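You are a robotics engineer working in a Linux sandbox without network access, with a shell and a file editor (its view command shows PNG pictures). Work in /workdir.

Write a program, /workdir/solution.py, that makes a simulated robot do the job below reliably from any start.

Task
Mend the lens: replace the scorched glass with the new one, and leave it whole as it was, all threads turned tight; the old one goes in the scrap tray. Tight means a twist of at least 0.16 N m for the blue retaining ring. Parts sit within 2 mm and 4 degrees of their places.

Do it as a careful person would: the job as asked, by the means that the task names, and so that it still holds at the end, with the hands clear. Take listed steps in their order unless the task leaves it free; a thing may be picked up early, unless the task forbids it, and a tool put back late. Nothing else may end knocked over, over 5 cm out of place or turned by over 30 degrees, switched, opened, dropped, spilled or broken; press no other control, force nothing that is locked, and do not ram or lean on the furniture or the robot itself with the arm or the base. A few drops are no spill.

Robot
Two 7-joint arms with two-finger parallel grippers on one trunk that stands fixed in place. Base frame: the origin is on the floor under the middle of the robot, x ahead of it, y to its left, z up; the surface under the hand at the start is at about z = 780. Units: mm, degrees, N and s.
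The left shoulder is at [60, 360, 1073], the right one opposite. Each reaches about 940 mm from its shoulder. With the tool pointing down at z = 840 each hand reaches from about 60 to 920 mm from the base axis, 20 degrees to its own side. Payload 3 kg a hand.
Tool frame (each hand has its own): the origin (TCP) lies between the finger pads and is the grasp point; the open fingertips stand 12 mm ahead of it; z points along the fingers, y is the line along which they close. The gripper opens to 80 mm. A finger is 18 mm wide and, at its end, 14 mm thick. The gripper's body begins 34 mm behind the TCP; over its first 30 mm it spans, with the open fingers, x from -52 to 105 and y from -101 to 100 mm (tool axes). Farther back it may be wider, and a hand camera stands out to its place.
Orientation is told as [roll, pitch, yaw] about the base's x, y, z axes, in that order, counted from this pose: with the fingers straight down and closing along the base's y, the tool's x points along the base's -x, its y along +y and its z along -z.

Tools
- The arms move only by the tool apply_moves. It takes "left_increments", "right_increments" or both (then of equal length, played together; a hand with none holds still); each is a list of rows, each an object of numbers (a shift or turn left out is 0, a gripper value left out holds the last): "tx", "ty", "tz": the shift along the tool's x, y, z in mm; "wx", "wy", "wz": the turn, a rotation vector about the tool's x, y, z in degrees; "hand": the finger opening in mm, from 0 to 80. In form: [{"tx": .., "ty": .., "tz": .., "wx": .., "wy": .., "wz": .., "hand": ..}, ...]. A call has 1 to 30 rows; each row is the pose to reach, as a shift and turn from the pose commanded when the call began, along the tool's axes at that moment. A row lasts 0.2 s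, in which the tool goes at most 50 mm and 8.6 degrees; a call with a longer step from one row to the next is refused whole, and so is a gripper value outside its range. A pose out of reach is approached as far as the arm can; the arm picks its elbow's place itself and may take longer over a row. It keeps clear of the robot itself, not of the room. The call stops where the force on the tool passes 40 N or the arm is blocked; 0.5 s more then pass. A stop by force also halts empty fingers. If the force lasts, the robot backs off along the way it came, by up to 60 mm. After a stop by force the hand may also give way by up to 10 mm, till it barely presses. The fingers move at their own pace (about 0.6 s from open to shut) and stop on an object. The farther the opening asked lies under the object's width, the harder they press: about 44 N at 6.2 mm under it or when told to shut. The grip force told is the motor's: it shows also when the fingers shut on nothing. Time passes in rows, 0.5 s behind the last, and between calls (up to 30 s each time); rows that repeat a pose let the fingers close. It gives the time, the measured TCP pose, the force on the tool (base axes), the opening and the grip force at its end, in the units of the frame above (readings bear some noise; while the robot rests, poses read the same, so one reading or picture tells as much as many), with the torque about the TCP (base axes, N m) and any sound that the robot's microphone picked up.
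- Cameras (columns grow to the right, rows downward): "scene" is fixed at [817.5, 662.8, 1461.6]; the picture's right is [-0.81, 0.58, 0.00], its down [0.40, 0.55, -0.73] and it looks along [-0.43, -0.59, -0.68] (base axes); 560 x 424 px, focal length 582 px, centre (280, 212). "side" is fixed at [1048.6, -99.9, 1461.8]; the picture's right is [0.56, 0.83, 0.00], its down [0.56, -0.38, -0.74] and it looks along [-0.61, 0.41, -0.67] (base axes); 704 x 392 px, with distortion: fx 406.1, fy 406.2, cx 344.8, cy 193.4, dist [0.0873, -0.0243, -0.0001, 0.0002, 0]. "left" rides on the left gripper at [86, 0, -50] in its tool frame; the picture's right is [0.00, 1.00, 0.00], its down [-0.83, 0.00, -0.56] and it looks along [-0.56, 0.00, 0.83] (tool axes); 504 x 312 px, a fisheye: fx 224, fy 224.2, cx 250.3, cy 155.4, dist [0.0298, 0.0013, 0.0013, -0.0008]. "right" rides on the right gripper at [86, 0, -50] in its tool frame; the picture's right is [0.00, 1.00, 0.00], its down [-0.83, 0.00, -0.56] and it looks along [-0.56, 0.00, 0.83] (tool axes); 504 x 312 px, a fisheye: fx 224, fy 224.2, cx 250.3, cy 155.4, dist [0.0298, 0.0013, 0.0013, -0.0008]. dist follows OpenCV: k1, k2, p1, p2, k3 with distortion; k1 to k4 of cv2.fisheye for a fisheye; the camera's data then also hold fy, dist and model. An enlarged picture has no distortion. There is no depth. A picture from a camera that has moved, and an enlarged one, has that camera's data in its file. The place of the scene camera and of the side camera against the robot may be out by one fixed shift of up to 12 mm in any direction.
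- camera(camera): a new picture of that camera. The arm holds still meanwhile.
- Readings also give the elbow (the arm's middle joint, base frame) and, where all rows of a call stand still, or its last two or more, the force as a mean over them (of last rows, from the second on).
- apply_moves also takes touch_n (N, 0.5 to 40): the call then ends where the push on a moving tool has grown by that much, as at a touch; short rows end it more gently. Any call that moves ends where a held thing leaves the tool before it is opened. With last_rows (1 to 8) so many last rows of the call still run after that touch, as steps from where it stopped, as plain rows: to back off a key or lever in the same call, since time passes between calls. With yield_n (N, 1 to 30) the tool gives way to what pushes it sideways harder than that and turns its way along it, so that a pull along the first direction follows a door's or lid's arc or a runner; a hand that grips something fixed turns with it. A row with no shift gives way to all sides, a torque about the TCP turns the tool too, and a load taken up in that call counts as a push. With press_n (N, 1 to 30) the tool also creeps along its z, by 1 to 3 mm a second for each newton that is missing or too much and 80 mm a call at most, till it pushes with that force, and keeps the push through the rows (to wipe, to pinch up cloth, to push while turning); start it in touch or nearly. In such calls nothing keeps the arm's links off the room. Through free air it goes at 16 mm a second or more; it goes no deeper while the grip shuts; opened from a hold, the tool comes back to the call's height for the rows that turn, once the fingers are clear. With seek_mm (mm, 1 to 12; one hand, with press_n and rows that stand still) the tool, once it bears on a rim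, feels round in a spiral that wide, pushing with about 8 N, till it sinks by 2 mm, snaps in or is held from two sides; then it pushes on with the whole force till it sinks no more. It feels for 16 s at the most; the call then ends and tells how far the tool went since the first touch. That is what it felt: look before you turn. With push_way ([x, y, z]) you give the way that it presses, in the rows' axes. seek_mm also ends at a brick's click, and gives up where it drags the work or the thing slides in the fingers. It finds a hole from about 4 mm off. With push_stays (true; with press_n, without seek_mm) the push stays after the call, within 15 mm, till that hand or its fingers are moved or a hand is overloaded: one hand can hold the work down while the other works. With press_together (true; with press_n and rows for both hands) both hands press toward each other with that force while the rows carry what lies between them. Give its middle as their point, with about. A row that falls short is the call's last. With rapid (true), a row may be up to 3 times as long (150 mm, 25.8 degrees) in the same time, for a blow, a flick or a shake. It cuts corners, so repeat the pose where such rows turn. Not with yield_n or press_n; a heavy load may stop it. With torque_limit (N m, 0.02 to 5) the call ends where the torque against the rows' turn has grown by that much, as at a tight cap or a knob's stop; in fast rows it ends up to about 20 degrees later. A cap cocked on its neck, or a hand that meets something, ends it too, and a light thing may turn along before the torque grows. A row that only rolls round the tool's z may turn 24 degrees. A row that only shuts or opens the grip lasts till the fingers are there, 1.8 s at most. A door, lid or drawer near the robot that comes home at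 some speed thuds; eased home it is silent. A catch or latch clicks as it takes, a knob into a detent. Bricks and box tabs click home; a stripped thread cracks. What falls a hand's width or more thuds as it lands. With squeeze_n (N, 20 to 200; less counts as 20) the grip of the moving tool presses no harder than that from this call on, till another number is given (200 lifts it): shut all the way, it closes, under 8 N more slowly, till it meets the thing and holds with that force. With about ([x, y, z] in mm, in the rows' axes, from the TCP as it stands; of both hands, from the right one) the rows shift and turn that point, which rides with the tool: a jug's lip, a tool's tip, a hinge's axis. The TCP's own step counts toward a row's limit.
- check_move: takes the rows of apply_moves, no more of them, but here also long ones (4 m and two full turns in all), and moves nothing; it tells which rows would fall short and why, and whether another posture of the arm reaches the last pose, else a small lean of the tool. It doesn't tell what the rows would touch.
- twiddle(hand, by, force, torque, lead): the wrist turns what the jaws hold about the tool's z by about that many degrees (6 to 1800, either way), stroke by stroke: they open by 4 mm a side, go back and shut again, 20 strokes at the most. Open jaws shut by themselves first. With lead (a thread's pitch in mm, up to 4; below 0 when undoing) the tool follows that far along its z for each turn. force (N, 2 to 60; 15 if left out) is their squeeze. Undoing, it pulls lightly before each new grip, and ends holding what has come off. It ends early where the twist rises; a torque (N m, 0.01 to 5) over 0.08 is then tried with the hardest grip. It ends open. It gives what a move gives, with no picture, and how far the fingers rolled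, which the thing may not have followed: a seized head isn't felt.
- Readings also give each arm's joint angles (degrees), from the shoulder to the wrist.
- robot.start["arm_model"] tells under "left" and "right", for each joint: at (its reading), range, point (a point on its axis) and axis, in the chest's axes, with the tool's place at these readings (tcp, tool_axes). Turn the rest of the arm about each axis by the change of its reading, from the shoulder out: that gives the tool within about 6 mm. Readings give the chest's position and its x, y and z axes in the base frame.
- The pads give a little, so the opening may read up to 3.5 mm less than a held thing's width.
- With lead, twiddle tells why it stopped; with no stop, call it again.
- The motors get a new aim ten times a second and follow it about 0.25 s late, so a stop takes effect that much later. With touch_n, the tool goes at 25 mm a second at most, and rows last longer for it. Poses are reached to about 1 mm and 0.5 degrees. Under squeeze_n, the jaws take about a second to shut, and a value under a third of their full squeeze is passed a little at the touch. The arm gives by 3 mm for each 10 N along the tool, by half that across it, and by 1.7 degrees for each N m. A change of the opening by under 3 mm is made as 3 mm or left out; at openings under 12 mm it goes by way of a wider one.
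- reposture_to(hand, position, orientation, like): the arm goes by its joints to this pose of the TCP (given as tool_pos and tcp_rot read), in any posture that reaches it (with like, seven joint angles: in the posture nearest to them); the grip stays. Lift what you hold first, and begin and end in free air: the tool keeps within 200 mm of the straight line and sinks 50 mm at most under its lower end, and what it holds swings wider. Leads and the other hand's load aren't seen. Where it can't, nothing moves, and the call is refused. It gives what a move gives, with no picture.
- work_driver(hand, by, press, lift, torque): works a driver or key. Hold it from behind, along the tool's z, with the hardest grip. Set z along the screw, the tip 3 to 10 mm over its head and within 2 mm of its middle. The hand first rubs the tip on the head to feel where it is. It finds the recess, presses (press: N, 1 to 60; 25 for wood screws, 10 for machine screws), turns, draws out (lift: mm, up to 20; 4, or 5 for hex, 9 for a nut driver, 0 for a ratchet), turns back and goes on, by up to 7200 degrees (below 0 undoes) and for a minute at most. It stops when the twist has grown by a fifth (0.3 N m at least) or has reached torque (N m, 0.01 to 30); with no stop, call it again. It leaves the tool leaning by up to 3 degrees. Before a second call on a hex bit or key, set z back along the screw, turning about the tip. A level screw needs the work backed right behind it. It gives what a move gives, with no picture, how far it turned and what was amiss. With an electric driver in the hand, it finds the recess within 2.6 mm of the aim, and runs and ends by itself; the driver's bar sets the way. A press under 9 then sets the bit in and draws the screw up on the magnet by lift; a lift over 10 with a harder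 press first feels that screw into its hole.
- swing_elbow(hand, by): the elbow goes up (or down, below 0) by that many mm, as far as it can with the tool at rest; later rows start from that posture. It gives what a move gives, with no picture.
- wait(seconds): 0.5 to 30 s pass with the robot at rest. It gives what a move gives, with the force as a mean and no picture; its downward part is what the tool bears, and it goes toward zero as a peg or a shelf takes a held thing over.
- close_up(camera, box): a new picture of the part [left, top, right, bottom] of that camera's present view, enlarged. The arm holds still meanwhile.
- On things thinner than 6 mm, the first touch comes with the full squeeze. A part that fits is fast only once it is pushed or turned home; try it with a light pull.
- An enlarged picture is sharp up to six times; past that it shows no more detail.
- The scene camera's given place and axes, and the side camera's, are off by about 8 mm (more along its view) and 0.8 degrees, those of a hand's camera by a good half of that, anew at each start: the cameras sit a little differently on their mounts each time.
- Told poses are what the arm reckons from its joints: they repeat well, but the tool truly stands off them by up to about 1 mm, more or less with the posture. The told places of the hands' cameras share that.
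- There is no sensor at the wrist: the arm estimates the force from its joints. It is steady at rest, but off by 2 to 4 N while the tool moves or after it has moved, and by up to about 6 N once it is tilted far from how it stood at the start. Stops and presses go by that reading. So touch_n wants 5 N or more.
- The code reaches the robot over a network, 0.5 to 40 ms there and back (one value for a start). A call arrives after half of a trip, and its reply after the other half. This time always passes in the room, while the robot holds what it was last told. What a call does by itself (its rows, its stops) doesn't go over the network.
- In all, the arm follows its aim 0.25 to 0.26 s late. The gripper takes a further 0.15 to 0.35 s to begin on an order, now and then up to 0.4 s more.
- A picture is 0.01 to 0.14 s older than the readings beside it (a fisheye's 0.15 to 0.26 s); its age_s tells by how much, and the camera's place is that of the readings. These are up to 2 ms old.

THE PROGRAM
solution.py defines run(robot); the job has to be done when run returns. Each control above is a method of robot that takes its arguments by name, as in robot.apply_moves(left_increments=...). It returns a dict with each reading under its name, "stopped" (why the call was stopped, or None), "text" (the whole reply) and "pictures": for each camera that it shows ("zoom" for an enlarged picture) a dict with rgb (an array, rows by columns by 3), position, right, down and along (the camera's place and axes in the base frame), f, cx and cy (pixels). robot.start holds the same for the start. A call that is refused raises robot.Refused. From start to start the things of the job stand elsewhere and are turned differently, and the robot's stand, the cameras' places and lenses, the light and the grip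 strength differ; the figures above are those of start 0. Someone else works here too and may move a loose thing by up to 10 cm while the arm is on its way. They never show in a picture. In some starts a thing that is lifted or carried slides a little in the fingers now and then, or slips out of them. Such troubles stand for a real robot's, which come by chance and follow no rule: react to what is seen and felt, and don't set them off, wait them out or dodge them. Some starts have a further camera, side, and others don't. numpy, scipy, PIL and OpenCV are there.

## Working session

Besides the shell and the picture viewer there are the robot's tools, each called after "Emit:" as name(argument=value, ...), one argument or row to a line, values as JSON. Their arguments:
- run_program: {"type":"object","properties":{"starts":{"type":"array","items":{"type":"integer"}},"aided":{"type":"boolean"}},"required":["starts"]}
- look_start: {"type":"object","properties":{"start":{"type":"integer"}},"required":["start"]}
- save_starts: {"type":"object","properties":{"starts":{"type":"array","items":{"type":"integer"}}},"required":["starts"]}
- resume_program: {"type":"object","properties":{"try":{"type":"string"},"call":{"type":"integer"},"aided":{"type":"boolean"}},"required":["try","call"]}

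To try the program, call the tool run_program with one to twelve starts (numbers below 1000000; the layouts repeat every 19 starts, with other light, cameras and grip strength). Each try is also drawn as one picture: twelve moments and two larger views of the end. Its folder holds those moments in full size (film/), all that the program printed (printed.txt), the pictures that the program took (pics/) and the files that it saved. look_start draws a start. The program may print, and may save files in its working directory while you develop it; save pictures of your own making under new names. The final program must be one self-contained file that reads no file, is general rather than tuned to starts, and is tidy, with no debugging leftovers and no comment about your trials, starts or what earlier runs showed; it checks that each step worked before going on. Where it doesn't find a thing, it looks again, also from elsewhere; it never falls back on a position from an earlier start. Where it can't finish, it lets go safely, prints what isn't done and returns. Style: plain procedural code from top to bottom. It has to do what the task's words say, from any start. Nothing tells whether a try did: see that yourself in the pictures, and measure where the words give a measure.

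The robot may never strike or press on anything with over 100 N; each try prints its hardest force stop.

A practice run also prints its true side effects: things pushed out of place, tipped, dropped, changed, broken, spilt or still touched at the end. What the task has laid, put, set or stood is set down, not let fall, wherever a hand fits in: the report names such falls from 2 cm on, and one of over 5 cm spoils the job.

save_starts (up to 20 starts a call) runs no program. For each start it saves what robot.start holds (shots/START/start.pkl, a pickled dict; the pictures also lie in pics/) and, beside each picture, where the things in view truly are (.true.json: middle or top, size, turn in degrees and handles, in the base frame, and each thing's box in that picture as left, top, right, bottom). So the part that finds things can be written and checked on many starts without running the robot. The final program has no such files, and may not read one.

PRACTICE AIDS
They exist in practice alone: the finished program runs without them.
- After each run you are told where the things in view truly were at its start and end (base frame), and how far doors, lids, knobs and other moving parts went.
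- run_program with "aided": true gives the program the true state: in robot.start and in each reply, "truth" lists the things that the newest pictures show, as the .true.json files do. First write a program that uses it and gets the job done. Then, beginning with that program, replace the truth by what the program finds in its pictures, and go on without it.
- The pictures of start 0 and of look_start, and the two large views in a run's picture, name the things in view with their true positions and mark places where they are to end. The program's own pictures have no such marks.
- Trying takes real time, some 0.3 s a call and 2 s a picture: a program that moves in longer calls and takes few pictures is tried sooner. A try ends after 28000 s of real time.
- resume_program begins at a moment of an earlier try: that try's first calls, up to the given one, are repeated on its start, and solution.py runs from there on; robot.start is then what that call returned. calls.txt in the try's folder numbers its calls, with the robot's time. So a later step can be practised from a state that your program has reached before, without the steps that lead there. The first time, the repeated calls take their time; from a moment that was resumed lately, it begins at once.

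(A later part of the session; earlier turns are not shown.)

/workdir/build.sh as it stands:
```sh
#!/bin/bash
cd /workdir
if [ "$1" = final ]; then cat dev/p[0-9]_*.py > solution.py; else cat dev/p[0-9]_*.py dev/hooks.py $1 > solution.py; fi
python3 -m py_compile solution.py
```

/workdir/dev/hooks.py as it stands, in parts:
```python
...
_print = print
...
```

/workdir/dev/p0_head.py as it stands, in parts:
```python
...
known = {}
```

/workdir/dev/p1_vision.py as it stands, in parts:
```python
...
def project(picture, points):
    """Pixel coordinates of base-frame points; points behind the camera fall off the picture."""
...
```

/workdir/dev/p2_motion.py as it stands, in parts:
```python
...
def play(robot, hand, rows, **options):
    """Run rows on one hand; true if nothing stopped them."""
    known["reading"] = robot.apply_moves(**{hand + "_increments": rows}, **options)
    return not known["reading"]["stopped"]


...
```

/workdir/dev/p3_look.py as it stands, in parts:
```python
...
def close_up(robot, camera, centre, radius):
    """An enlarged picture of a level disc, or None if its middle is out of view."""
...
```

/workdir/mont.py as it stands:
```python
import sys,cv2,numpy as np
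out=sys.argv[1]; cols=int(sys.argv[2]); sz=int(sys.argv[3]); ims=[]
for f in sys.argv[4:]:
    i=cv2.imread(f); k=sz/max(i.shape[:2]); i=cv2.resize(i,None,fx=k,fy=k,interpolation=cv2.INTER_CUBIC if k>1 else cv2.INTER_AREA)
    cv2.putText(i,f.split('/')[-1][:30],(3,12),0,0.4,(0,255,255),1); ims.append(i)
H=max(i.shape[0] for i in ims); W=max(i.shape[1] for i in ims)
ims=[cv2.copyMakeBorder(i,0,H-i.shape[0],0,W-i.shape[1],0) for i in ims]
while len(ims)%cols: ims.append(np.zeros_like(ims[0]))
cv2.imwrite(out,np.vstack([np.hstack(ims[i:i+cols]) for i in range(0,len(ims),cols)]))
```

```bash
cd /workdir && awk '$1>=90 && $1<=122' runs/012_start7/log.txt | cut -c1-150 | grep -v 'feel_down'; grep -h 'stopped in' runs/012_start7/log.txt | sed 's/.*stopped in row [0-9]*//' | sort | uniq -c | cut -c1-250; for s in 1 3 4 5 6 7 8 9; do echo $s $(sed -n '/> unscrew/,/< unscrew/p' runs/012_start$s/log.txt | grep -c touch_n); done; awk '$1>=5 && $1<=19' runs/012_start4/log.txt | cut -c1-150
```

```text
 90     . apply l  t167 [635.7, 221.9, 871.4] [0.1, -0.2, 51.9] F [1.4, -0.3, -0.2] Mz 0.03 gap 57.4 21.0  
 91     . apply l {'touch_n': 8} t169 [635.7, 221.9, 871.4] [0.1, -0.2, 51.8] F [0.6, -0.6, -0.3] Mz 0.02 gap 57.4 20.7 stopped in row 5 (left hand): 
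 92     . apply l  t170 [638.0, 217.3, 871.8] [0.0, -0.3, 51.6] F [7.3, -10.0, -3.9] Mz 0.14 gap 71.4 0.0  
 93     . apply l  t174 [628.7, 222.4, 871.3] [-0.1, 0.1, -78.8] F [-13.6, -7.7, 0.0] Mz 0.17 gap 70.7 0.0  
 94     . apply l  t176 [634.1, 224.2, 871.0] [0.0, 0.1, -78.5] F [1.7, -6.0, -1.4] Mz 0.13 gap 56.6 20.4  
 95     . apply l  t180 [633.8, 225.0, 871.5] [0.2, 0.0, 51.9] F [-3.6, 4.9, 1.3] Mz 0.07 gap 57.0 20.7  
 96     . apply l {'touch_n': 8} t182 [633.8, 225.0, 871.5] [0.1, 0.0, 51.9] F [-2.8, 2.3, 1.1] Mz 0.13 gap 57.0 21.3 stopped in row 6 (left hand): to
 97     . apply l  t188 [633.8, 225.0, 871.5] [0.1, 0.0, 52.1] F [-0.6, -0.7, 0.7] Mz 0.12 gap 57.0 0.0  
 98     . apply l  t193 [631.9, 218.9, 871.6] [-0.3, 0.0, -79.3] F [-13.8, -1.6, 3.3] Mz 0.14 gap 70.7 0.0  
 99     . apply l  t195 [635.8, 219.9, 870.9] [0.0, -0.3, -79.1] F [0.5, -0.5, 0.2] Mz 0.18 gap 57.4 20.7  
100     . apply l  t199 [636.2, 220.7, 871.6] [0.1, 0.0, 51.6] F [1.7, -3.6, -1.4] Mz 0.08 gap 57.4 21.1  
101     . apply l {'touch_n': 8} t200 [636.2, 220.7, 871.6] [0.1, 0.0, 51.7] F [-1.3, -1.7, -1.5] Mz 0.09 gap 57.4 21.0 stopped in row 5 (left hand): 
102     . apply l  t202 [638.2, 216.3, 871.6] [0.1, 0.1, 51.4] F [7.3, -12.0, -4.3] Mz 0.1 gap 71.0 0.0  
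103     . apply l  t206 [629.9, 228.0, 871.4] [-0.3, 0.4, -78.5] F [-10.9, 0.8, 0.4] Mz 0.19 gap 71.8 0.0  
104     . apply l  t208 [633.9, 229.2, 871.1] [-0.1, 0.2, -78.4] F [-0.7, 3.6, -0.4] Mz 0.09 gap 57.0 20.9  
105     . apply l  t212 [633.6, 224.3, 871.5] [0.1, -0.1, 51.7] F [-1.1, 9.5, -2.6] Mz 0.12 gap 57.0 20.7  
106     . apply l {'touch_n': 8} t214 [633.5, 221.2, 871.5] [0.1, 0.0, 51.6] F [-0.3, 0.3, -0.9] Mz 0.07 gap 57.0 21.0 stopped in row 6 (left hand): t
107     . apply l  t220 [633.6, 221.2, 871.5] [0.1, 0.0, 51.6] F [-1.7, 1.4, -0.5] Mz 0.08 gap 57.0 0.0  
108     . apply l  t224 [632.4, 219.3, 871.4] [0.0, 0.2, -78.9] F [-13.6, -1.3, 0.1] Mz 0.0 gap 70.7 0.1  
109     . apply l  t226 [636.3, 220.9, 871.2] [0.0, 0.2, -78.9] F [-1.8, -0.7, -0.9] Mz 0.11 gap 57.0 20.6  
110     . apply l  t230 [636.5, 221.9, 871.6] [0.1, 0.0, 51.8] F [5.7, -0.8, -2.5] Mz 0.14 gap 57.0 20.4  
111     . apply l {'touch_n': 8} t231 [634.0, 220.6, 871.6] [0.1, 0.0, 51.7] F [-1.6, -2.2, -1.4] Mz 0.18 gap 57.0 20.9 stopped in row 6 (left hand): 
112     . apply l  t237 [634.1, 220.5, 871.6] [0.1, 0.0, 51.8] F [-2.6, -0.5, -3.2] Mz 0.15 gap 57.0 0.1  
113     . apply l  t242 [632.3, 221.1, 871.4] [0.0, -0.3, -78.5] F [-12.9, -1.6, -2.6] Mz 0.16 gap 71.0 0.0  
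114     . apply l  t244 [636.5, 223.0, 871.1] [-0.1, -0.7, -78.6] F [1.8, 2.0, -1.3] Mz 0.22 gap 57.4 20.8  
115     . apply l  t248 [634.8, 222.8, 871.6] [-0.1, -0.3, 51.5] F [0.7, 3.5, -5.4] Mz 0.13 gap 57.4 21.6  
116     . apply l {'touch_n': 8} t250 [633.2, 221.7, 871.6] [0.0, -0.3, 51.6] F [-5.1, -0.2, -0.2] Mz 0.11 gap 57.4 20.9 stopped in row 6 (left hand):
117     . apply l  t252 [634.7, 219.6, 871.5] [0.0, -0.3, 51.5] F [5.6, -6.0, -3.5] Mz 0.19 gap 72.9 0.0  
118     . apply l  t256 [632.7, 224.4, 872.5] [-0.5, 0.1, -78.4] F [-10.9, 2.5, -1.2] Mz 0.13 gap 71.8 0.1  
119     . apply l  t258 [634.8, 224.7, 871.2] [-0.3, 0.0, -78.5] F [-4.0, 3.6, 0.6] Mz 0.12 gap 57.4 21.1  
120     . apply l  t262 [633.9, 223.3, 872.0] [0.2, 0.0, 51.2] F [-5.4, 4.2, -4.8] Mz 0.15 gap 57.4 21.3  
121     . apply l {'touch_n': 8} t264 [634.9, 221.3, 871.8] [-0.1, -0.2, 51.3] F [-4.4, -0.9, -0.2] Mz 0.15 gap 57.4 21.0 stopped in row 5 (left hand)
122     . apply l  t265 [637.4, 219.3, 871.6] [-0.1, -0.3, 51.3] F [2.9, -5.3, -3.6] Mz 0.16 gap 73.3 0.0  
      1  (left hand): it sank and bears again, or is held from two sides; the commanded pose is now the measured one ['the left tool went since the first touch: [0.7, -0.2, -4.3]']
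      1  (left hand): the torque grew by the amount asked; the commanded pose is now the measured one 
     27  (left hand): touch 
1 9
3 9
4 9
5 9
6 9
7 20
8 14
9 9
  5   < find_tray  [ 650. -176.  784.] 0.1s
  5   < spot scene tray True 0.1s
  5  < search tray True 
  5  > calibrate left
  6   . apply r  t4 [399.4, -400.0, 1099.8] [-0.1, 0.0, 0.0] F [-1.7, -0.5, -0.5] Mz -0.02 gap 79.9 0.1  
  7   . apply l  t6 [724.4, -31.2, 987.5] [0.0, 0.2, -30.4] F [0.1, -2.0, 0.4] Mz 0.01 gap 79.9 0.1  
  8   < measure blue ring fit([781.29 -51.89 871.66] tilt [ 0.02 -0.42] s0.89) 0.5s
  9   . apply l  t9 [725.0, -30.8, 988.6] [-0.2, 0.0, 39.4] F [-0.4, 1.0, 0.8] Mz 0.0 gap 79.9 0.1  
 10   < measure blue ring fit([773.77 -42.1  872.54] tilt [ 0.39 -0.34] s0.91) 0.4s
 11   . apply l  t11 [723.8, -30.7, 923.2] [-0.2, 0.0, 39.3] F [-1.9, -0.7, 0.9] Mz 0.09 gap 79.9 0.1  
 12   < measure blue ring fit([774.24 -42.4  872.35] tilt [ 0.54 -0.3 ] s0.76) 0.7s
 13   . apply l  t13 [723.6, -30.8, 934.3] [-0.2, 0.0, 39.3] F [-1.5, -1.0, -0.6] Mz 0.08 gap 79.9 0.0  
 14   . apply l  t15 [724.4, -31.0, 935.2] [0.2, 0.0, -30.4] F [-2.7, -0.3, 0.5] Mz 0.1 gap 79.9 0.1  
 15   . apply l  t18 [724.0, -31.1, 934.9] [-0.1, 0.2, -100.4] F [-1.8, -1.8, 0.4] Mz 0.06 gap 79.9 0.2  
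 16   . apply l  t19 [725.3, -31.1, 922.6] [-0.1, 0.2, -100.4] F [-1.3, -1.5, -3.0] Mz 0.14 gap 79.9 0.1  
 17   < measure blue ring fit([775.18 -61.97 872.35] tilt [-0.32 -0.  ] s0.91) 0.4s
 18   . apply l  t21 [724.5, -30.8, 988.1] [0.0, -0.6, -100.4] F [-0.8, 0.5, 0.9] Mz -0.08 gap 79.9 0.0  
 19   < measure blue ring fit([776.06 -61.98 873.16] tilt [-0.22  0.2 ] s0.93) 0.4s
 19  < calibrate left True 
 19     mount {'left': array([-25.67,  -2.19,  -7.55,  -0.33,   6.78, -10.34])} {'lens': array([774.49, -41.91, 878.  ]), 'new glass': array([624. ,  
```

```bash
cd /workdir && sed -n '/> unscrew/,/< unscrew/p' runs/012_start8/log.txt | sed -n '30,75p' | cut -c1-130; cat > dev/e5.py <<'EOF'

def run(robot):
    known.update(reading=robot.start)
    h = "left"
    def snap(tag):
        r = known["reading"]
        _print(tag, r[h + "_tool_pos"], r[h + "_tcp_rot"], "F", r[h + "_contact_force"], r[h + "_moment"], r[h + "_finger_gap"], r[h+"_gripper_force"], r["stopped"] or "")
        p = robot.close_up(camera=h, box=[160, 90, 340, 270])["pictures"]["zoom"]
        cv2.imwrite("h_%s.png" % tag, p["rgb"][..., ::-1])
        s = robot.camera(camera="scene")["pictures"]["scene"]
        u, v = project(s, np.array([636, 222, 865.]))
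        p = robot.close_up(camera="scene", box=[int(u - 45), int(v - 45), int(u + 45), int(v + 45)])["pictures"]["zoom"]
        cv2.imwrite("s_%s.png" % tag, p["rgb"][..., ::-1])
    snap("a")
    play(robot, h, [{"hand": 74.}] * 3)
    _print(known["reading"]["text"])
    snap("b")
    play(robot, h, [{"hand": 80.}] * 3)
    snap("c")
EOF
./build.sh dev/e5.py
```

```text
 83     . apply l  t154 [774.9, 144.3, 870.9] [-0.3, 0.1, -81.6] F [-10.8, 5.1, 1.3] Mz -0.06 gap 72.3 0.1  
 84     . apply l  t156 [778.5, 145.0, 869.8] [-0.1, -0.2, -81.9] F [1.2, 3.3, 1.3] Mz -0.12 gap 57.6 28.1  
 85     . apply l  t161 [778.9, 146.7, 870.0] [-0.2, -0.2, 48.4] F [4.0, 4.4, -1.1] Mz 0.07 gap 57.6 27.9  
 86     . apply l {'touch_n': 8} t163 [775.8, 144.5, 870.0] [-0.2, -0.2, 48.3] F [-4.9, 1.3, 2.4] Mz -0.01 gap 57.6 28.4 stopped i
 87     . apply l  t165 [776.7, 142.1, 870.0] [-0.2, -0.2, 48.2] F [6.7, -4.1, -0.7] Mz -0.06 gap 72.6 0.0  
 88     . apply l  t169 [776.1, 144.8, 871.2] [-0.3, 0.1, -81.6] F [-8.8, -1.2, 0.2] Mz 0.07 gap 71.7 0.1  
 89     . apply l  t171 [776.8, 145.8, 869.8] [-0.1, 0.1, -81.4] F [-6.1, -1.0, 0.8] Mz 0.13 gap 57.6 28.1  
 90     . apply l  t175 [778.8, 148.3, 870.4] [0.2, 0.3, 48.0] F [-7.5, 6.6, -0.5] Mz -0.04 gap 57.6 28.0  
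 91     . apply l {'touch_n': 8} t177 [778.0, 148.2, 869.9] [0.0, 0.1, 48.1] F [1.5, 1.3, 1.2] Mz -0.02 gap 57.6 28.0 stopped in r
 92     . apply l  t178 [779.0, 147.0, 871.0] [0.5, -0.1, 48.1] F [0.9, 1.5, 0.3] Mz -0.07 gap 73.6 0.1  
 93     . apply l  t182 [778.4, 145.8, 873.1] [-0.2, -0.1, -81.5] F [1.8, 0.9, 0.6] Mz 0.07 gap 73.6 0.0  
 94     . apply l  t184 [781.0, 147.0, 873.3] [-0.3, -0.1, -81.6] F [10.3, 2.2, 0.6] Mz 0.01 gap 57.6 28.2  
 95     . apply l  t189 [779.3, 144.2, 873.7] [-0.6, -0.3, 48.4] F [14.3, -2.0, 0.9] Mz -0.04 gap 57.6 28.0  
 96     . apply l {'touch_n': 8} t190 [776.7, 145.1, 873.7] [0.0, 0.0, 48.5] F [4.9, 1.1, 0.1] Mz -0.12 gap 57.6 28.3 stopped in r
 97     . apply l  t192 [775.4, 144.5, 873.9] [0.0, 0.0, 48.4] F [1.3, 1.1, 0.8] Mz -0.14 gap 73.6 0.0  
 98     . apply l  t196 [778.6, 144.8, 873.9] [0.1, 0.1, -81.6] F [0.6, 1.0, 0.8] Mz 0.03 gap 73.6 0.1  
 99     . apply l  t198 [778.4, 144.7, 873.8] [0.1, 0.1, -81.6] F [0.5, 1.2, 0.9] Mz 0.05 gap 57.6 28.1  
100     . apply l  t202 [779.1, 147.9, 874.2] [0.0, -0.2, 48.6] F [0.9, 5.7, 3.8] Mz 0.03 gap 57.6 28.0  
101     . apply l {'touch_n': 8} t204 [779.1, 147.9, 874.2] [0.0, -0.1, 48.7] F [1.4, 1.2, 1.5] Mz 0.09 gap 57.6 27.8 stopped in r
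102     . apply l  t206 [779.1, 147.9, 874.2] [0.0, -0.1, 48.7] F [0.8, 0.9, 1.4] Mz 0.05 gap 73.6 0.1  
103     . apply l  t210 [778.1, 144.6, 874.3] [0.1, 0.1, -81.7] F [1.2, 1.5, 1.0] Mz 0.05 gap 73.6 0.0  
104     . apply l  t212 [778.1, 144.6, 874.3] [0.1, 0.1, -81.7] F [1.5, 1.7, 0.7] Mz -0.02 gap 57.9 27.9  
105     . apply l  t216 [779.5, 148.2, 874.7] [0.1, 0.0, 48.6] F [2.6, 3.4, 0.1] Mz 0.03 gap 57.3 27.2  
106     . apply l {'touch_n': 8} t218 [779.4, 148.3, 874.7] [0.1, 0.0, 48.8] F [0.9, 3.0, 0.1] Mz 0.02 gap 57.3 27.2 stopped in ro
107     . apply l  t219 [779.0, 145.9, 874.3] [0.1, 0.0, 48.3] F [0.5, 0.6, 1.0] Mz 0.0 gap 74.2 0.1  
108     . apply l  t223 [778.7, 144.3, 874.9] [0.2, 0.1, -81.8] F [1.3, 0.3, 0.8] Mz -0.11 gap 74.2 0.1  
109     . apply l  t225 [778.2, 144.4, 874.8] [0.0, 0.1, -81.9] F [-2.1, -0.5, 1.5] Mz -0.18 gap 57.0 27.8  
110     . apply l  t229 [779.3, 148.2, 875.2] [0.0, -0.1, 49.0] F [-0.2, 6.3, 1.2] Mz -0.28 gap 57.0 27.8  
111     . apply l {'touch_n': 8} t231 [779.3, 148.2, 875.2] [0.0, -0.2, 49.3] F [1.2, 3.2, 1.0] Mz -0.17 gap 57.0 27.8 stopped in 
112     . apply l  t233 [778.9, 146.0, 874.1] [0.0, 0.0, 48.7] F [1.8, 1.2, 0.1] Mz 0.08 gap 73.9 0.1  
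113     . apply l  t237 [779.3, 144.9, 876.0] [0.1, -0.2, -82.0] F [2.1, 1.3, 0.6] Mz -0.01 gap 73.9 0.1  
114     . apply l  t238 [778.0, 145.5, 875.4] [0.1, -0.2, -82.0] F [-1.1, 3.1, 1.8] Mz -0.01 gap 57.6 28.0  
115     . apply l  t243 [778.4, 147.3, 875.9] [0.0, 0.0, 48.6] F [-1.9, 5.8, 0.9] Mz -0.07 gap 57.6 27.9  
116     . apply l {'touch_n': 8} t245 [778.3, 147.3, 875.9] [0.0, 0.0, 48.9] F [-0.5, 4.4, 0.3] Mz -0.15 gap 57.6 27.9 stopped in 
117     . apply l  t247 [778.3, 147.4, 875.9] [0.0, 0.0, 48.8] F [0.5, 0.3, 0.1] Mz -0.11 gap 73.6 0.0  
118     . apply l  t251 [779.2, 142.8, 874.9] [0.0, 0.2, -81.7] F [0.7, 1.5, 0.8] Mz 0.06 gap 73.6 0.0  
119     . apply l  t252 [778.5, 142.9, 874.8] [-0.1, 0.0, -81.7] F [-2.9, 2.6, 0.8] Mz 0.0 gap 57.6 28.1  
120     . apply l  t256 [779.8, 148.3, 876.1] [-0.1, -0.3, 48.6] F [2.3, 7.9, 0.7] Mz 0.04 gap 57.6 28.1  
121     . apply l {'touch_n': 8} t259 [778.0, 142.1, 884.2] [-0.2, -0.1, 48.3] F [1.0, 2.9, -0.3] Mz -0.07 gap 57.6 28.1  
121    < unscrew left True 
```

Emit:
resume_program(
  try="012_start7",
  call=91,
)

```text
start 7: the program ran to its end; ended at 174 s after 11 calls; force stops 0; side effects: lens nut is still touched; picture: runs/013_start7/film.png
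truly, at the start (base frame, mm): lens barrel middle [637.0, 223.0, 817.0], turned -105.0 degrees; new glass middle [509.0, 263.0, 792.0], turned -153.0 degrees; brass pressure ring middle [636.0, 223.0, 866.0], turned -105.0 degrees; blue retaining ring middle [637.0, 223.0, 861.0], turned -105.0 degrees; scorched glass middle [636.0, 223.0, 856.0], turned -105.0 degrees; lens scrap top [616.0, 48.0, 784.0], turned -62.0 degrees; scrap tray middle [616.0, 48.0, 792.0], turned -62.0 degrees; white optics pad middle [501.0, 214.0, 782.0], turned -85.0 degrees; white lot card middle [755.0, 140.0, 781.0], turned -87.0 degrees; blue reset button middle [738.0, 469.0, 826.0], slid to -0.0 (shut 0.0, open 2.0); grade dial middle [735.0, 528.0, 834.0], turned to -45.0 degrees (shut -45.0, open 45.0); enamel mug middle [860.0, -220.0, 910.0], turned 110.0 degrees; keyboard drawer middle [559.0, 430.0, 650.0], slid to 0.0 (shut 0.0, open 240.0); extractor switch middle [735.0, 592.0, 834.0], turned to 40.0 degrees (shut -40.0, open 40.0)
truly, at the end (base frame, mm): lens barrel middle [633.0, 222.0, 817.0], turned -107.0 degrees; new glass middle [509.0, 263.0, 792.0], turned -153.0 degrees; brass pressure ring middle [632.0, 223.0, 866.0], turned -107.0 degrees; blue retaining ring middle [633.0, 222.0, 864.0], turned 150.0 degrees; scorched glass middle [632.0, 223.0, 856.0], turned -107.0 degrees; lens scrap top [616.0, 48.0, 784.0], turned -62.0 degrees; white lot card middle [755.0, 140.0, 781.0], turned -87.0 degrees; white optics pad middle [501.0, 214.0, 782.0], turned -85.0 degrees; ink pad middle [800.0, 310.0, 788.0], turned -90.0 degrees; scrap tray middle [616.0, 48.0, 792.0], turned -62.0 degrees; blue reset button middle [738.0, 469.0, 826.0], slid to -0.0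 (shut 0.0, open 2.0); rubber stamp middle [830.0, 409.0, 819.0], turned -90.0 degrees; dark piston middle [953.0, 220.0, 822.0], turned -15.0 degrees; keyboard drawer middle [559.0, 430.0, 650.0], slid to 0.0 (shut 0.0, open 240.0); grade dial middle [735.0, 528.0, 834.0], turned to -45.0 degrees (shut -45.0, open 45.0); dark piston middle [953.0, 118.0, 822.0], turned 60.0 degrees
truly, parts that move: blue reset button slides from 0 (shut) to 2 (open) mm: -0 at the start, -0 to -0 on the way, -0 at the end; grade dial turns from -45 (shut) to 45 (open) degrees: -45 at the start, -45 to -45 on the way, -45 at the end; keyboard drawer slides from 0 (shut) to 240 (open) mm: 0 at the start, 0 to 0 on the way, 0 at the end; extractor switch turns from -40 (shut) to 40 (open) degrees: 40 at the start, 40 to 40 on the way, 40 at the end
a [636.0, 222.1, 871.6] [0.1, -0.2, 51.8] F [0.6, -0.6, -0.3] [0.02, 0.23, 0.02] 57.4 21.0 stopped in row 5 (left hand): the force on the tool changed by as much as was asked; the commanded pose now lies on the row's line, as far along as the tool got
time: 170.3
left_tool_pos: [637.8, 217.0, 872.0]
left_tcp_rot: [0.0, -0.3, 51.6]
left_contact_force: [7.3, -10.0, -2.7]
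left_mean force: [5.99, -7.95, -2.38]
left_moment: [-0.04, 0.17, 0.05]
left_finger_gap: 71.4
left_gripper_force: 0.1
left_joint angles: [8.7, 24.0, 5.3, 117.7, -3.9, 38.3, 68.2]
left_elbow: [260.0, 321.9, 1328.2]
right_tool_pos: [401.9, -400.3, 1100.4]
right_tcp_rot: [-0.2, -0.3, 0.2]
right_contact_force: [-0.2, -0.7, 0.4]
right_mean force: [0.2, -0.54, 0.2]
right_moment: [0.03, -0.06, -0.01]
right_finger_gap: 79.9
right_gripper_force: 0.1
right_joint angles: [19.0, -41.7, -22.0, 149.7, -15.6, 70.3, 7.2]
right_elbow: [-75.2, -439.1, 1359.9]
left joints allow a turn about the tool's z of: [310.0, -90.0]
chest position: [0.3, -0.1, 1072.9]
chest axes: [[1.0, 0.0, -0.0002], [0.0, 1.0, 0.0002], [0.0002, -0.0002, 1.0]]
b [637.8, 217.0, 872.0] [0.0, -0.3, 51.6] F [7.3, -10.0, -2.7] [-0.04, 0.17, 0.05] 71.4 0.1 
c [641.2, 214.8, 871.2] [0.5, -0.1, 51.6] F [6.5, -3.5, -3.0] [-0.03, 0.19, 0.13] 78.4 0.0
```

```bash
cd /workdir; R=runs/013_start7; python3 mont.py /tmp/m.png 3 504 $R/h_a.png $R/h_b.png $R/h_c.png $R/s_a.png $R/s_b.png $R/s_c.png
```

```text
(no output)
```

View /tmp/m.png

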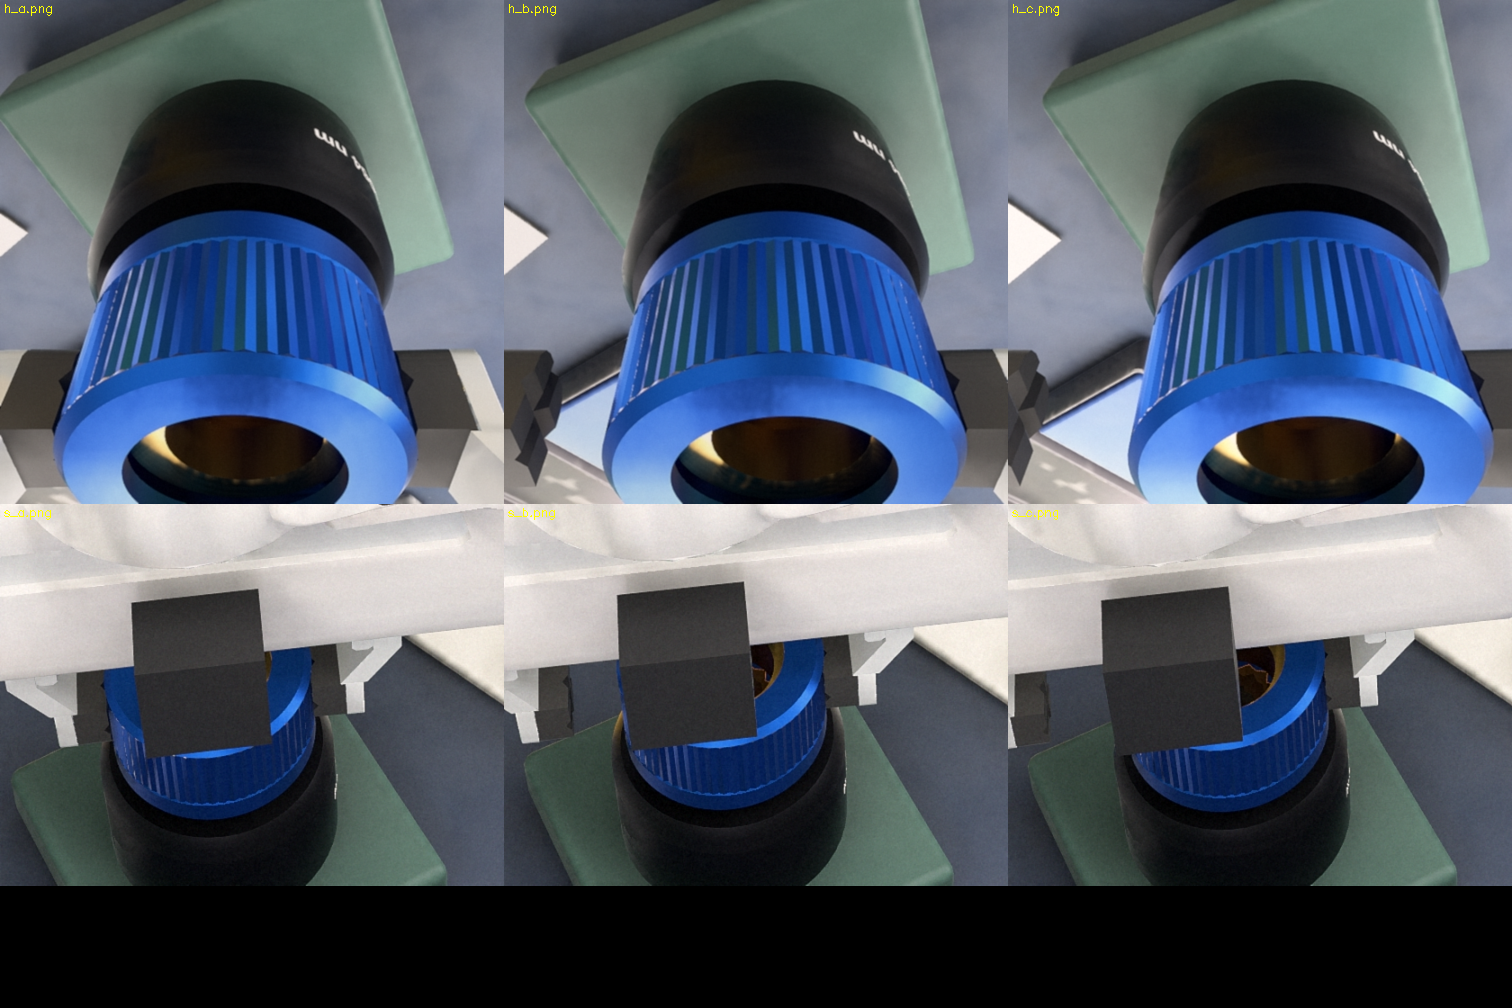

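```bash
cd /workdir && ls && cat build.sh && cat dev/p0_head.py && cat dev/p2_motion.py
```

```text
__pycache__
build.sh
dev
dev_v1
mont.py
pics
rep.sh
runs
shots
solution.py
start0
tab.py
#!/bin/bash
cd /workdir
if [ "$1" = final ]; then cat dev/p[0-9]_*.py > solution.py; else cat dev/p[0-9]_*.py dev/hooks.py $1 > solution.py; fi
python3 -m py_compile solution.py
"""Mend the lens: take the stack apart, scrap the scorched glass, build it up with the new one."""

import cv2
import numpy as np
from scipy.optimize import least_squares
from scipy.spatial.transform import Rotation

UP = np.array([0.0, 0.0, 1.0])

# The round parts, in mm: radii of the hole, the flat top face and the wall; whole height;
# height of the top face over the bench in the assembled lens; how deep the fingers take it.
PARTS = {
    "blue ring": dict(hole=18.0, face=27.0, wall=29.0, height=34.0, seated=98.0, grip=23.0),
    "brass ring": dict(hole=13.5, face=20.2, wall=21.0, height=15.0, seated=94.0, grip=8.5),
    "scorched glass": dict(hole=17.0, face=20.0, wall=21.0, height=16.0, seated=84.0, grip=8.5),
    "new glass": dict(hole=17.0, face=20.0, wall=21.0, height=16.0, seated=84.0, grip=8.5),
    "neck": dict(hole=21.6, face=24.3, wall=25.0, height=74.0, seated=74.0, grip=0.0),
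}
SPOKES = 120
BENCH = 780.0
TRAY = dict(short=95.0, long=100.0, height=24.0, floor=4.0)
MAP_CELL = 4.0
BENCH_MAP = np.stack(np.meshgrid(np.arange(250, 1050, MAP_CELL), np.arange(-600, 700, MAP_CELL), [BENCH]), -1)[:, :, 0]

HANDS = ("left", "right")
SIDE = {"left": 1, "right": -1}
SHOULDER = {"left": np.array([60.0, 360.0]), "right": np.array([60.0, -360.0])}
REACH = 796.0
FINGERTIP = 12.0
TRAVEL_HEIGHT = BENCH + 155.0
TOUCH = 6.0
SQUEEZE = 60.0
PITCH = 1.5
STROKE = 130.0
TIGHT = 0.28

# What the program knows: the last readings, the cameras, the places of things, the lens's parts.
known = {}


# ---------------------------------------------------------------- moving the arms

def facing(yaw, axis=UP):
    """Tool axes for a yaw about the vertical, with the fingers pointing against axis."""
    lean = Rotation.align_vectors([axis], [UP])[0]
    return (lean * Rotation.from_euler("z", yaw, degrees=True)).as_matrix() @ np.diag([-1.0, 1.0, -1.0])


def tool_pose(hand, reading=None):
    reading = reading or known["reading"]
    turn = Rotation.from_euler("xyz", reading[hand + "_tcp_rot"], degrees=True)
    return np.array(reading[hand + "_tool_pos"], float), turn.as_matrix() @ facing(0)


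def stretch(hand, place):
    return np.linalg.norm(np.asarray(place)[..., :2] - SHOULDER[hand], axis=-1)


def bearing_of(hand, place):
    x, y = place[:2] - SHOULDER[hand]
    return float(np.degrees(np.arctan2(y, x)))


def yaw_of(hand, place, axes):
    """The tool's yaw, counted without a jump through the range of the wrist."""
    bearing = bearing_of(hand, place)
    yaw = np.degrees(np.arctan2(-axes[1, 0], -axes[0, 0]))
    return bearing + SIDE[hand] * ((SIDE[hand] * (yaw - bearing) + 225) % 360 - 225)


def rows_to(hand, position, axes, step, turn_step=8.0):
    here, present = tool_pose(hand)
    shift = present.T @ (position - here)
    turn = Rotation.from_matrix(present.T @ axes).as_rotvec(degrees=True)
    count = int(np.clip(np.ceil(max(np.linalg.norm(shift) / step, np.linalg.norm(turn) / turn_step)), 1, 28))
    return [dict(zip(("tx", "ty", "tz", "wx", "wy", "wz"), (np.r_[shift, turn] * row / count).tolist()))
            for row in range(1, count + 1)]


def play(robot, hand, rows, **options):
    """Run rows on one hand; true if nothing stopped them."""
    known["reading"] = robot.apply_moves(**{hand + "_increments": rows}, **options)
    return not known["reading"]["stopped"]


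def move(robot, hand, position, axes=None, step=30.0, turn_step=8.0, rest=0, **options):
    """One straight move to a pose in the base frame; true if nothing stopped it."""
    rows = rows_to(hand, position, tool_pose(hand)[1] if axes is None else axes, step, turn_step)
    return play(robot, hand, rows + rows[-1:] * rest, **options)


def can_reach(robot, hand, position, axes):
    reply = robot.check_move(**{hand + "_increments": rows_to(hand, position, axes, 40)})
    return "every row is in reach" in reply["text"]


def set_fingers(robot, hand, opening):
    play(robot, hand, [{"hand": float(opening)}] * 3, squeeze_n=SQUEEZE)


def clear_height():
    """How high the tool has to be for the fingers, and what they hold, to pass over the lens."""
    if not known["held"]:
        return TRAVEL_HEIGHT
    part = PARTS[known["held"]]
    return place_of(known["stack"][-1])[2] + 12 + part["height"] + FINGERTIP - part["grip"]


def rise(robot, hand, step=15.0):
    position = tool_pose(hand)[0]
    return position[2] > clear_height() - 3 or move(robot, hand, np.r_[position[:2], clear_height()], step=step)


def glide(robot, hand, position, axes):
    """Go up, across above everything on the bench, and down to a pose; true on arrival."""
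    here, present = tool_pose(hand)
    first, last = yaw_of(hand, here, present), yaw_of(hand, position, axes)
    step = 15 if known["held"] else 30
    if np.linalg.norm(position[:2] - here[:2]) > 20 or abs(last - first) > 20:
        if not rise(robot, hand):
            return False
        start, end = tool_pose(hand)[0], np.r_[position[:2], max(position[2], clear_height())]
        legs = int(abs(last - first) // 120) + 1
        for leg in range(1, legs + 1):
            share = leg / legs
            turned = axes if leg == legs else facing(first + share * (last - first))
            if not move(robot, hand, start + share * (end - start), turned, step, rest=1):
                return False
        if position[2] >= clear_height():
            return np.linalg.norm(tool_pose(hand)[0] - position) < 6
    return move(robot, hand, position, axes, 15, rest=1) and np.linalg.norm(tool_pose(hand)[0] - position) < 6


def go_home(robot, hand):
    home = np.array([400.0, SIDE[hand] * 400.0, BENCH + 320.0])
    return np.linalg.norm(tool_pose(hand)[0] - home) < 10 or glide(robot, hand, home, facing(0))


def travel(robot, hand, position, axes):
    """Glide to a pose with the other hand out of the way."""
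    go_home(robot, HANDS[hand == "left"])
    return glide(robot, hand, position, axes)


def feel_down(robot, hand, goal, axes, step, beyond=0.0):
    """Go along the fingers to goal, or that much beyond it, until a touch; how far short of goal it ended."""
    for _ in range(2):
        free = move(robot, hand, goal + beyond * axes[:, 2], axes, step, touch_n=TOUCH)
        short = float((goal - tool_pose(hand)[0]) @ axes[:, 2])
        if free or short < 1.5 or (known["held"] and not holds(hand)):
            break
    return short


def grip_yaw(hand, place, opening):
    """The yaw that keeps the gripper's body off the lens and the fingers over bare bench."""
    crowded = cv2.GaussianBlur(1 - known["bare"].astype(np.float32), (0, 0), 1.5)
    along, across = np.meshgrid([-9.0, 0.0, 9.0], np.outer([-1, 1], opening / 2 + np.array([2, 9, 16])).ravel())
    fingers = np.column_stack([along.ravel(), across.ravel()])
    body = np.array([(x, y) for x in range(-50, 110, 20) for y in range(-100, 101, 20)])
    choices = []
    for wrist in range(-185, 100, 10):
        yaw = bearing_of(hand, place) + SIDE[hand] * wrist
        flat = facing(yaw)[:2, :2]
        x, y = flat.T @ (known["place"]["lens"] - place)[:2]
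        room = np.hypot(max(-52 - x, x - 105, 0), max(abs(y) - 101, 0)) - 35
        cost = 3 * max(0, 25 - room) + abs(wrist) / 20
        for outline, weight in ((fingers, 40), (body, 15)):
            cells = np.rint((place[:2] + outline @ flat.T - BENCH_MAP[0, 0, :2]) / MAP_CELL).astype(int)
            column, row = np.clip(cells, 0, np.array(crowded.shape[::-1]) - 1).T
            cost += weight * crowded[row, column].mean()
        choices.append((cost, yaw))
    return min(choices)[1]
```

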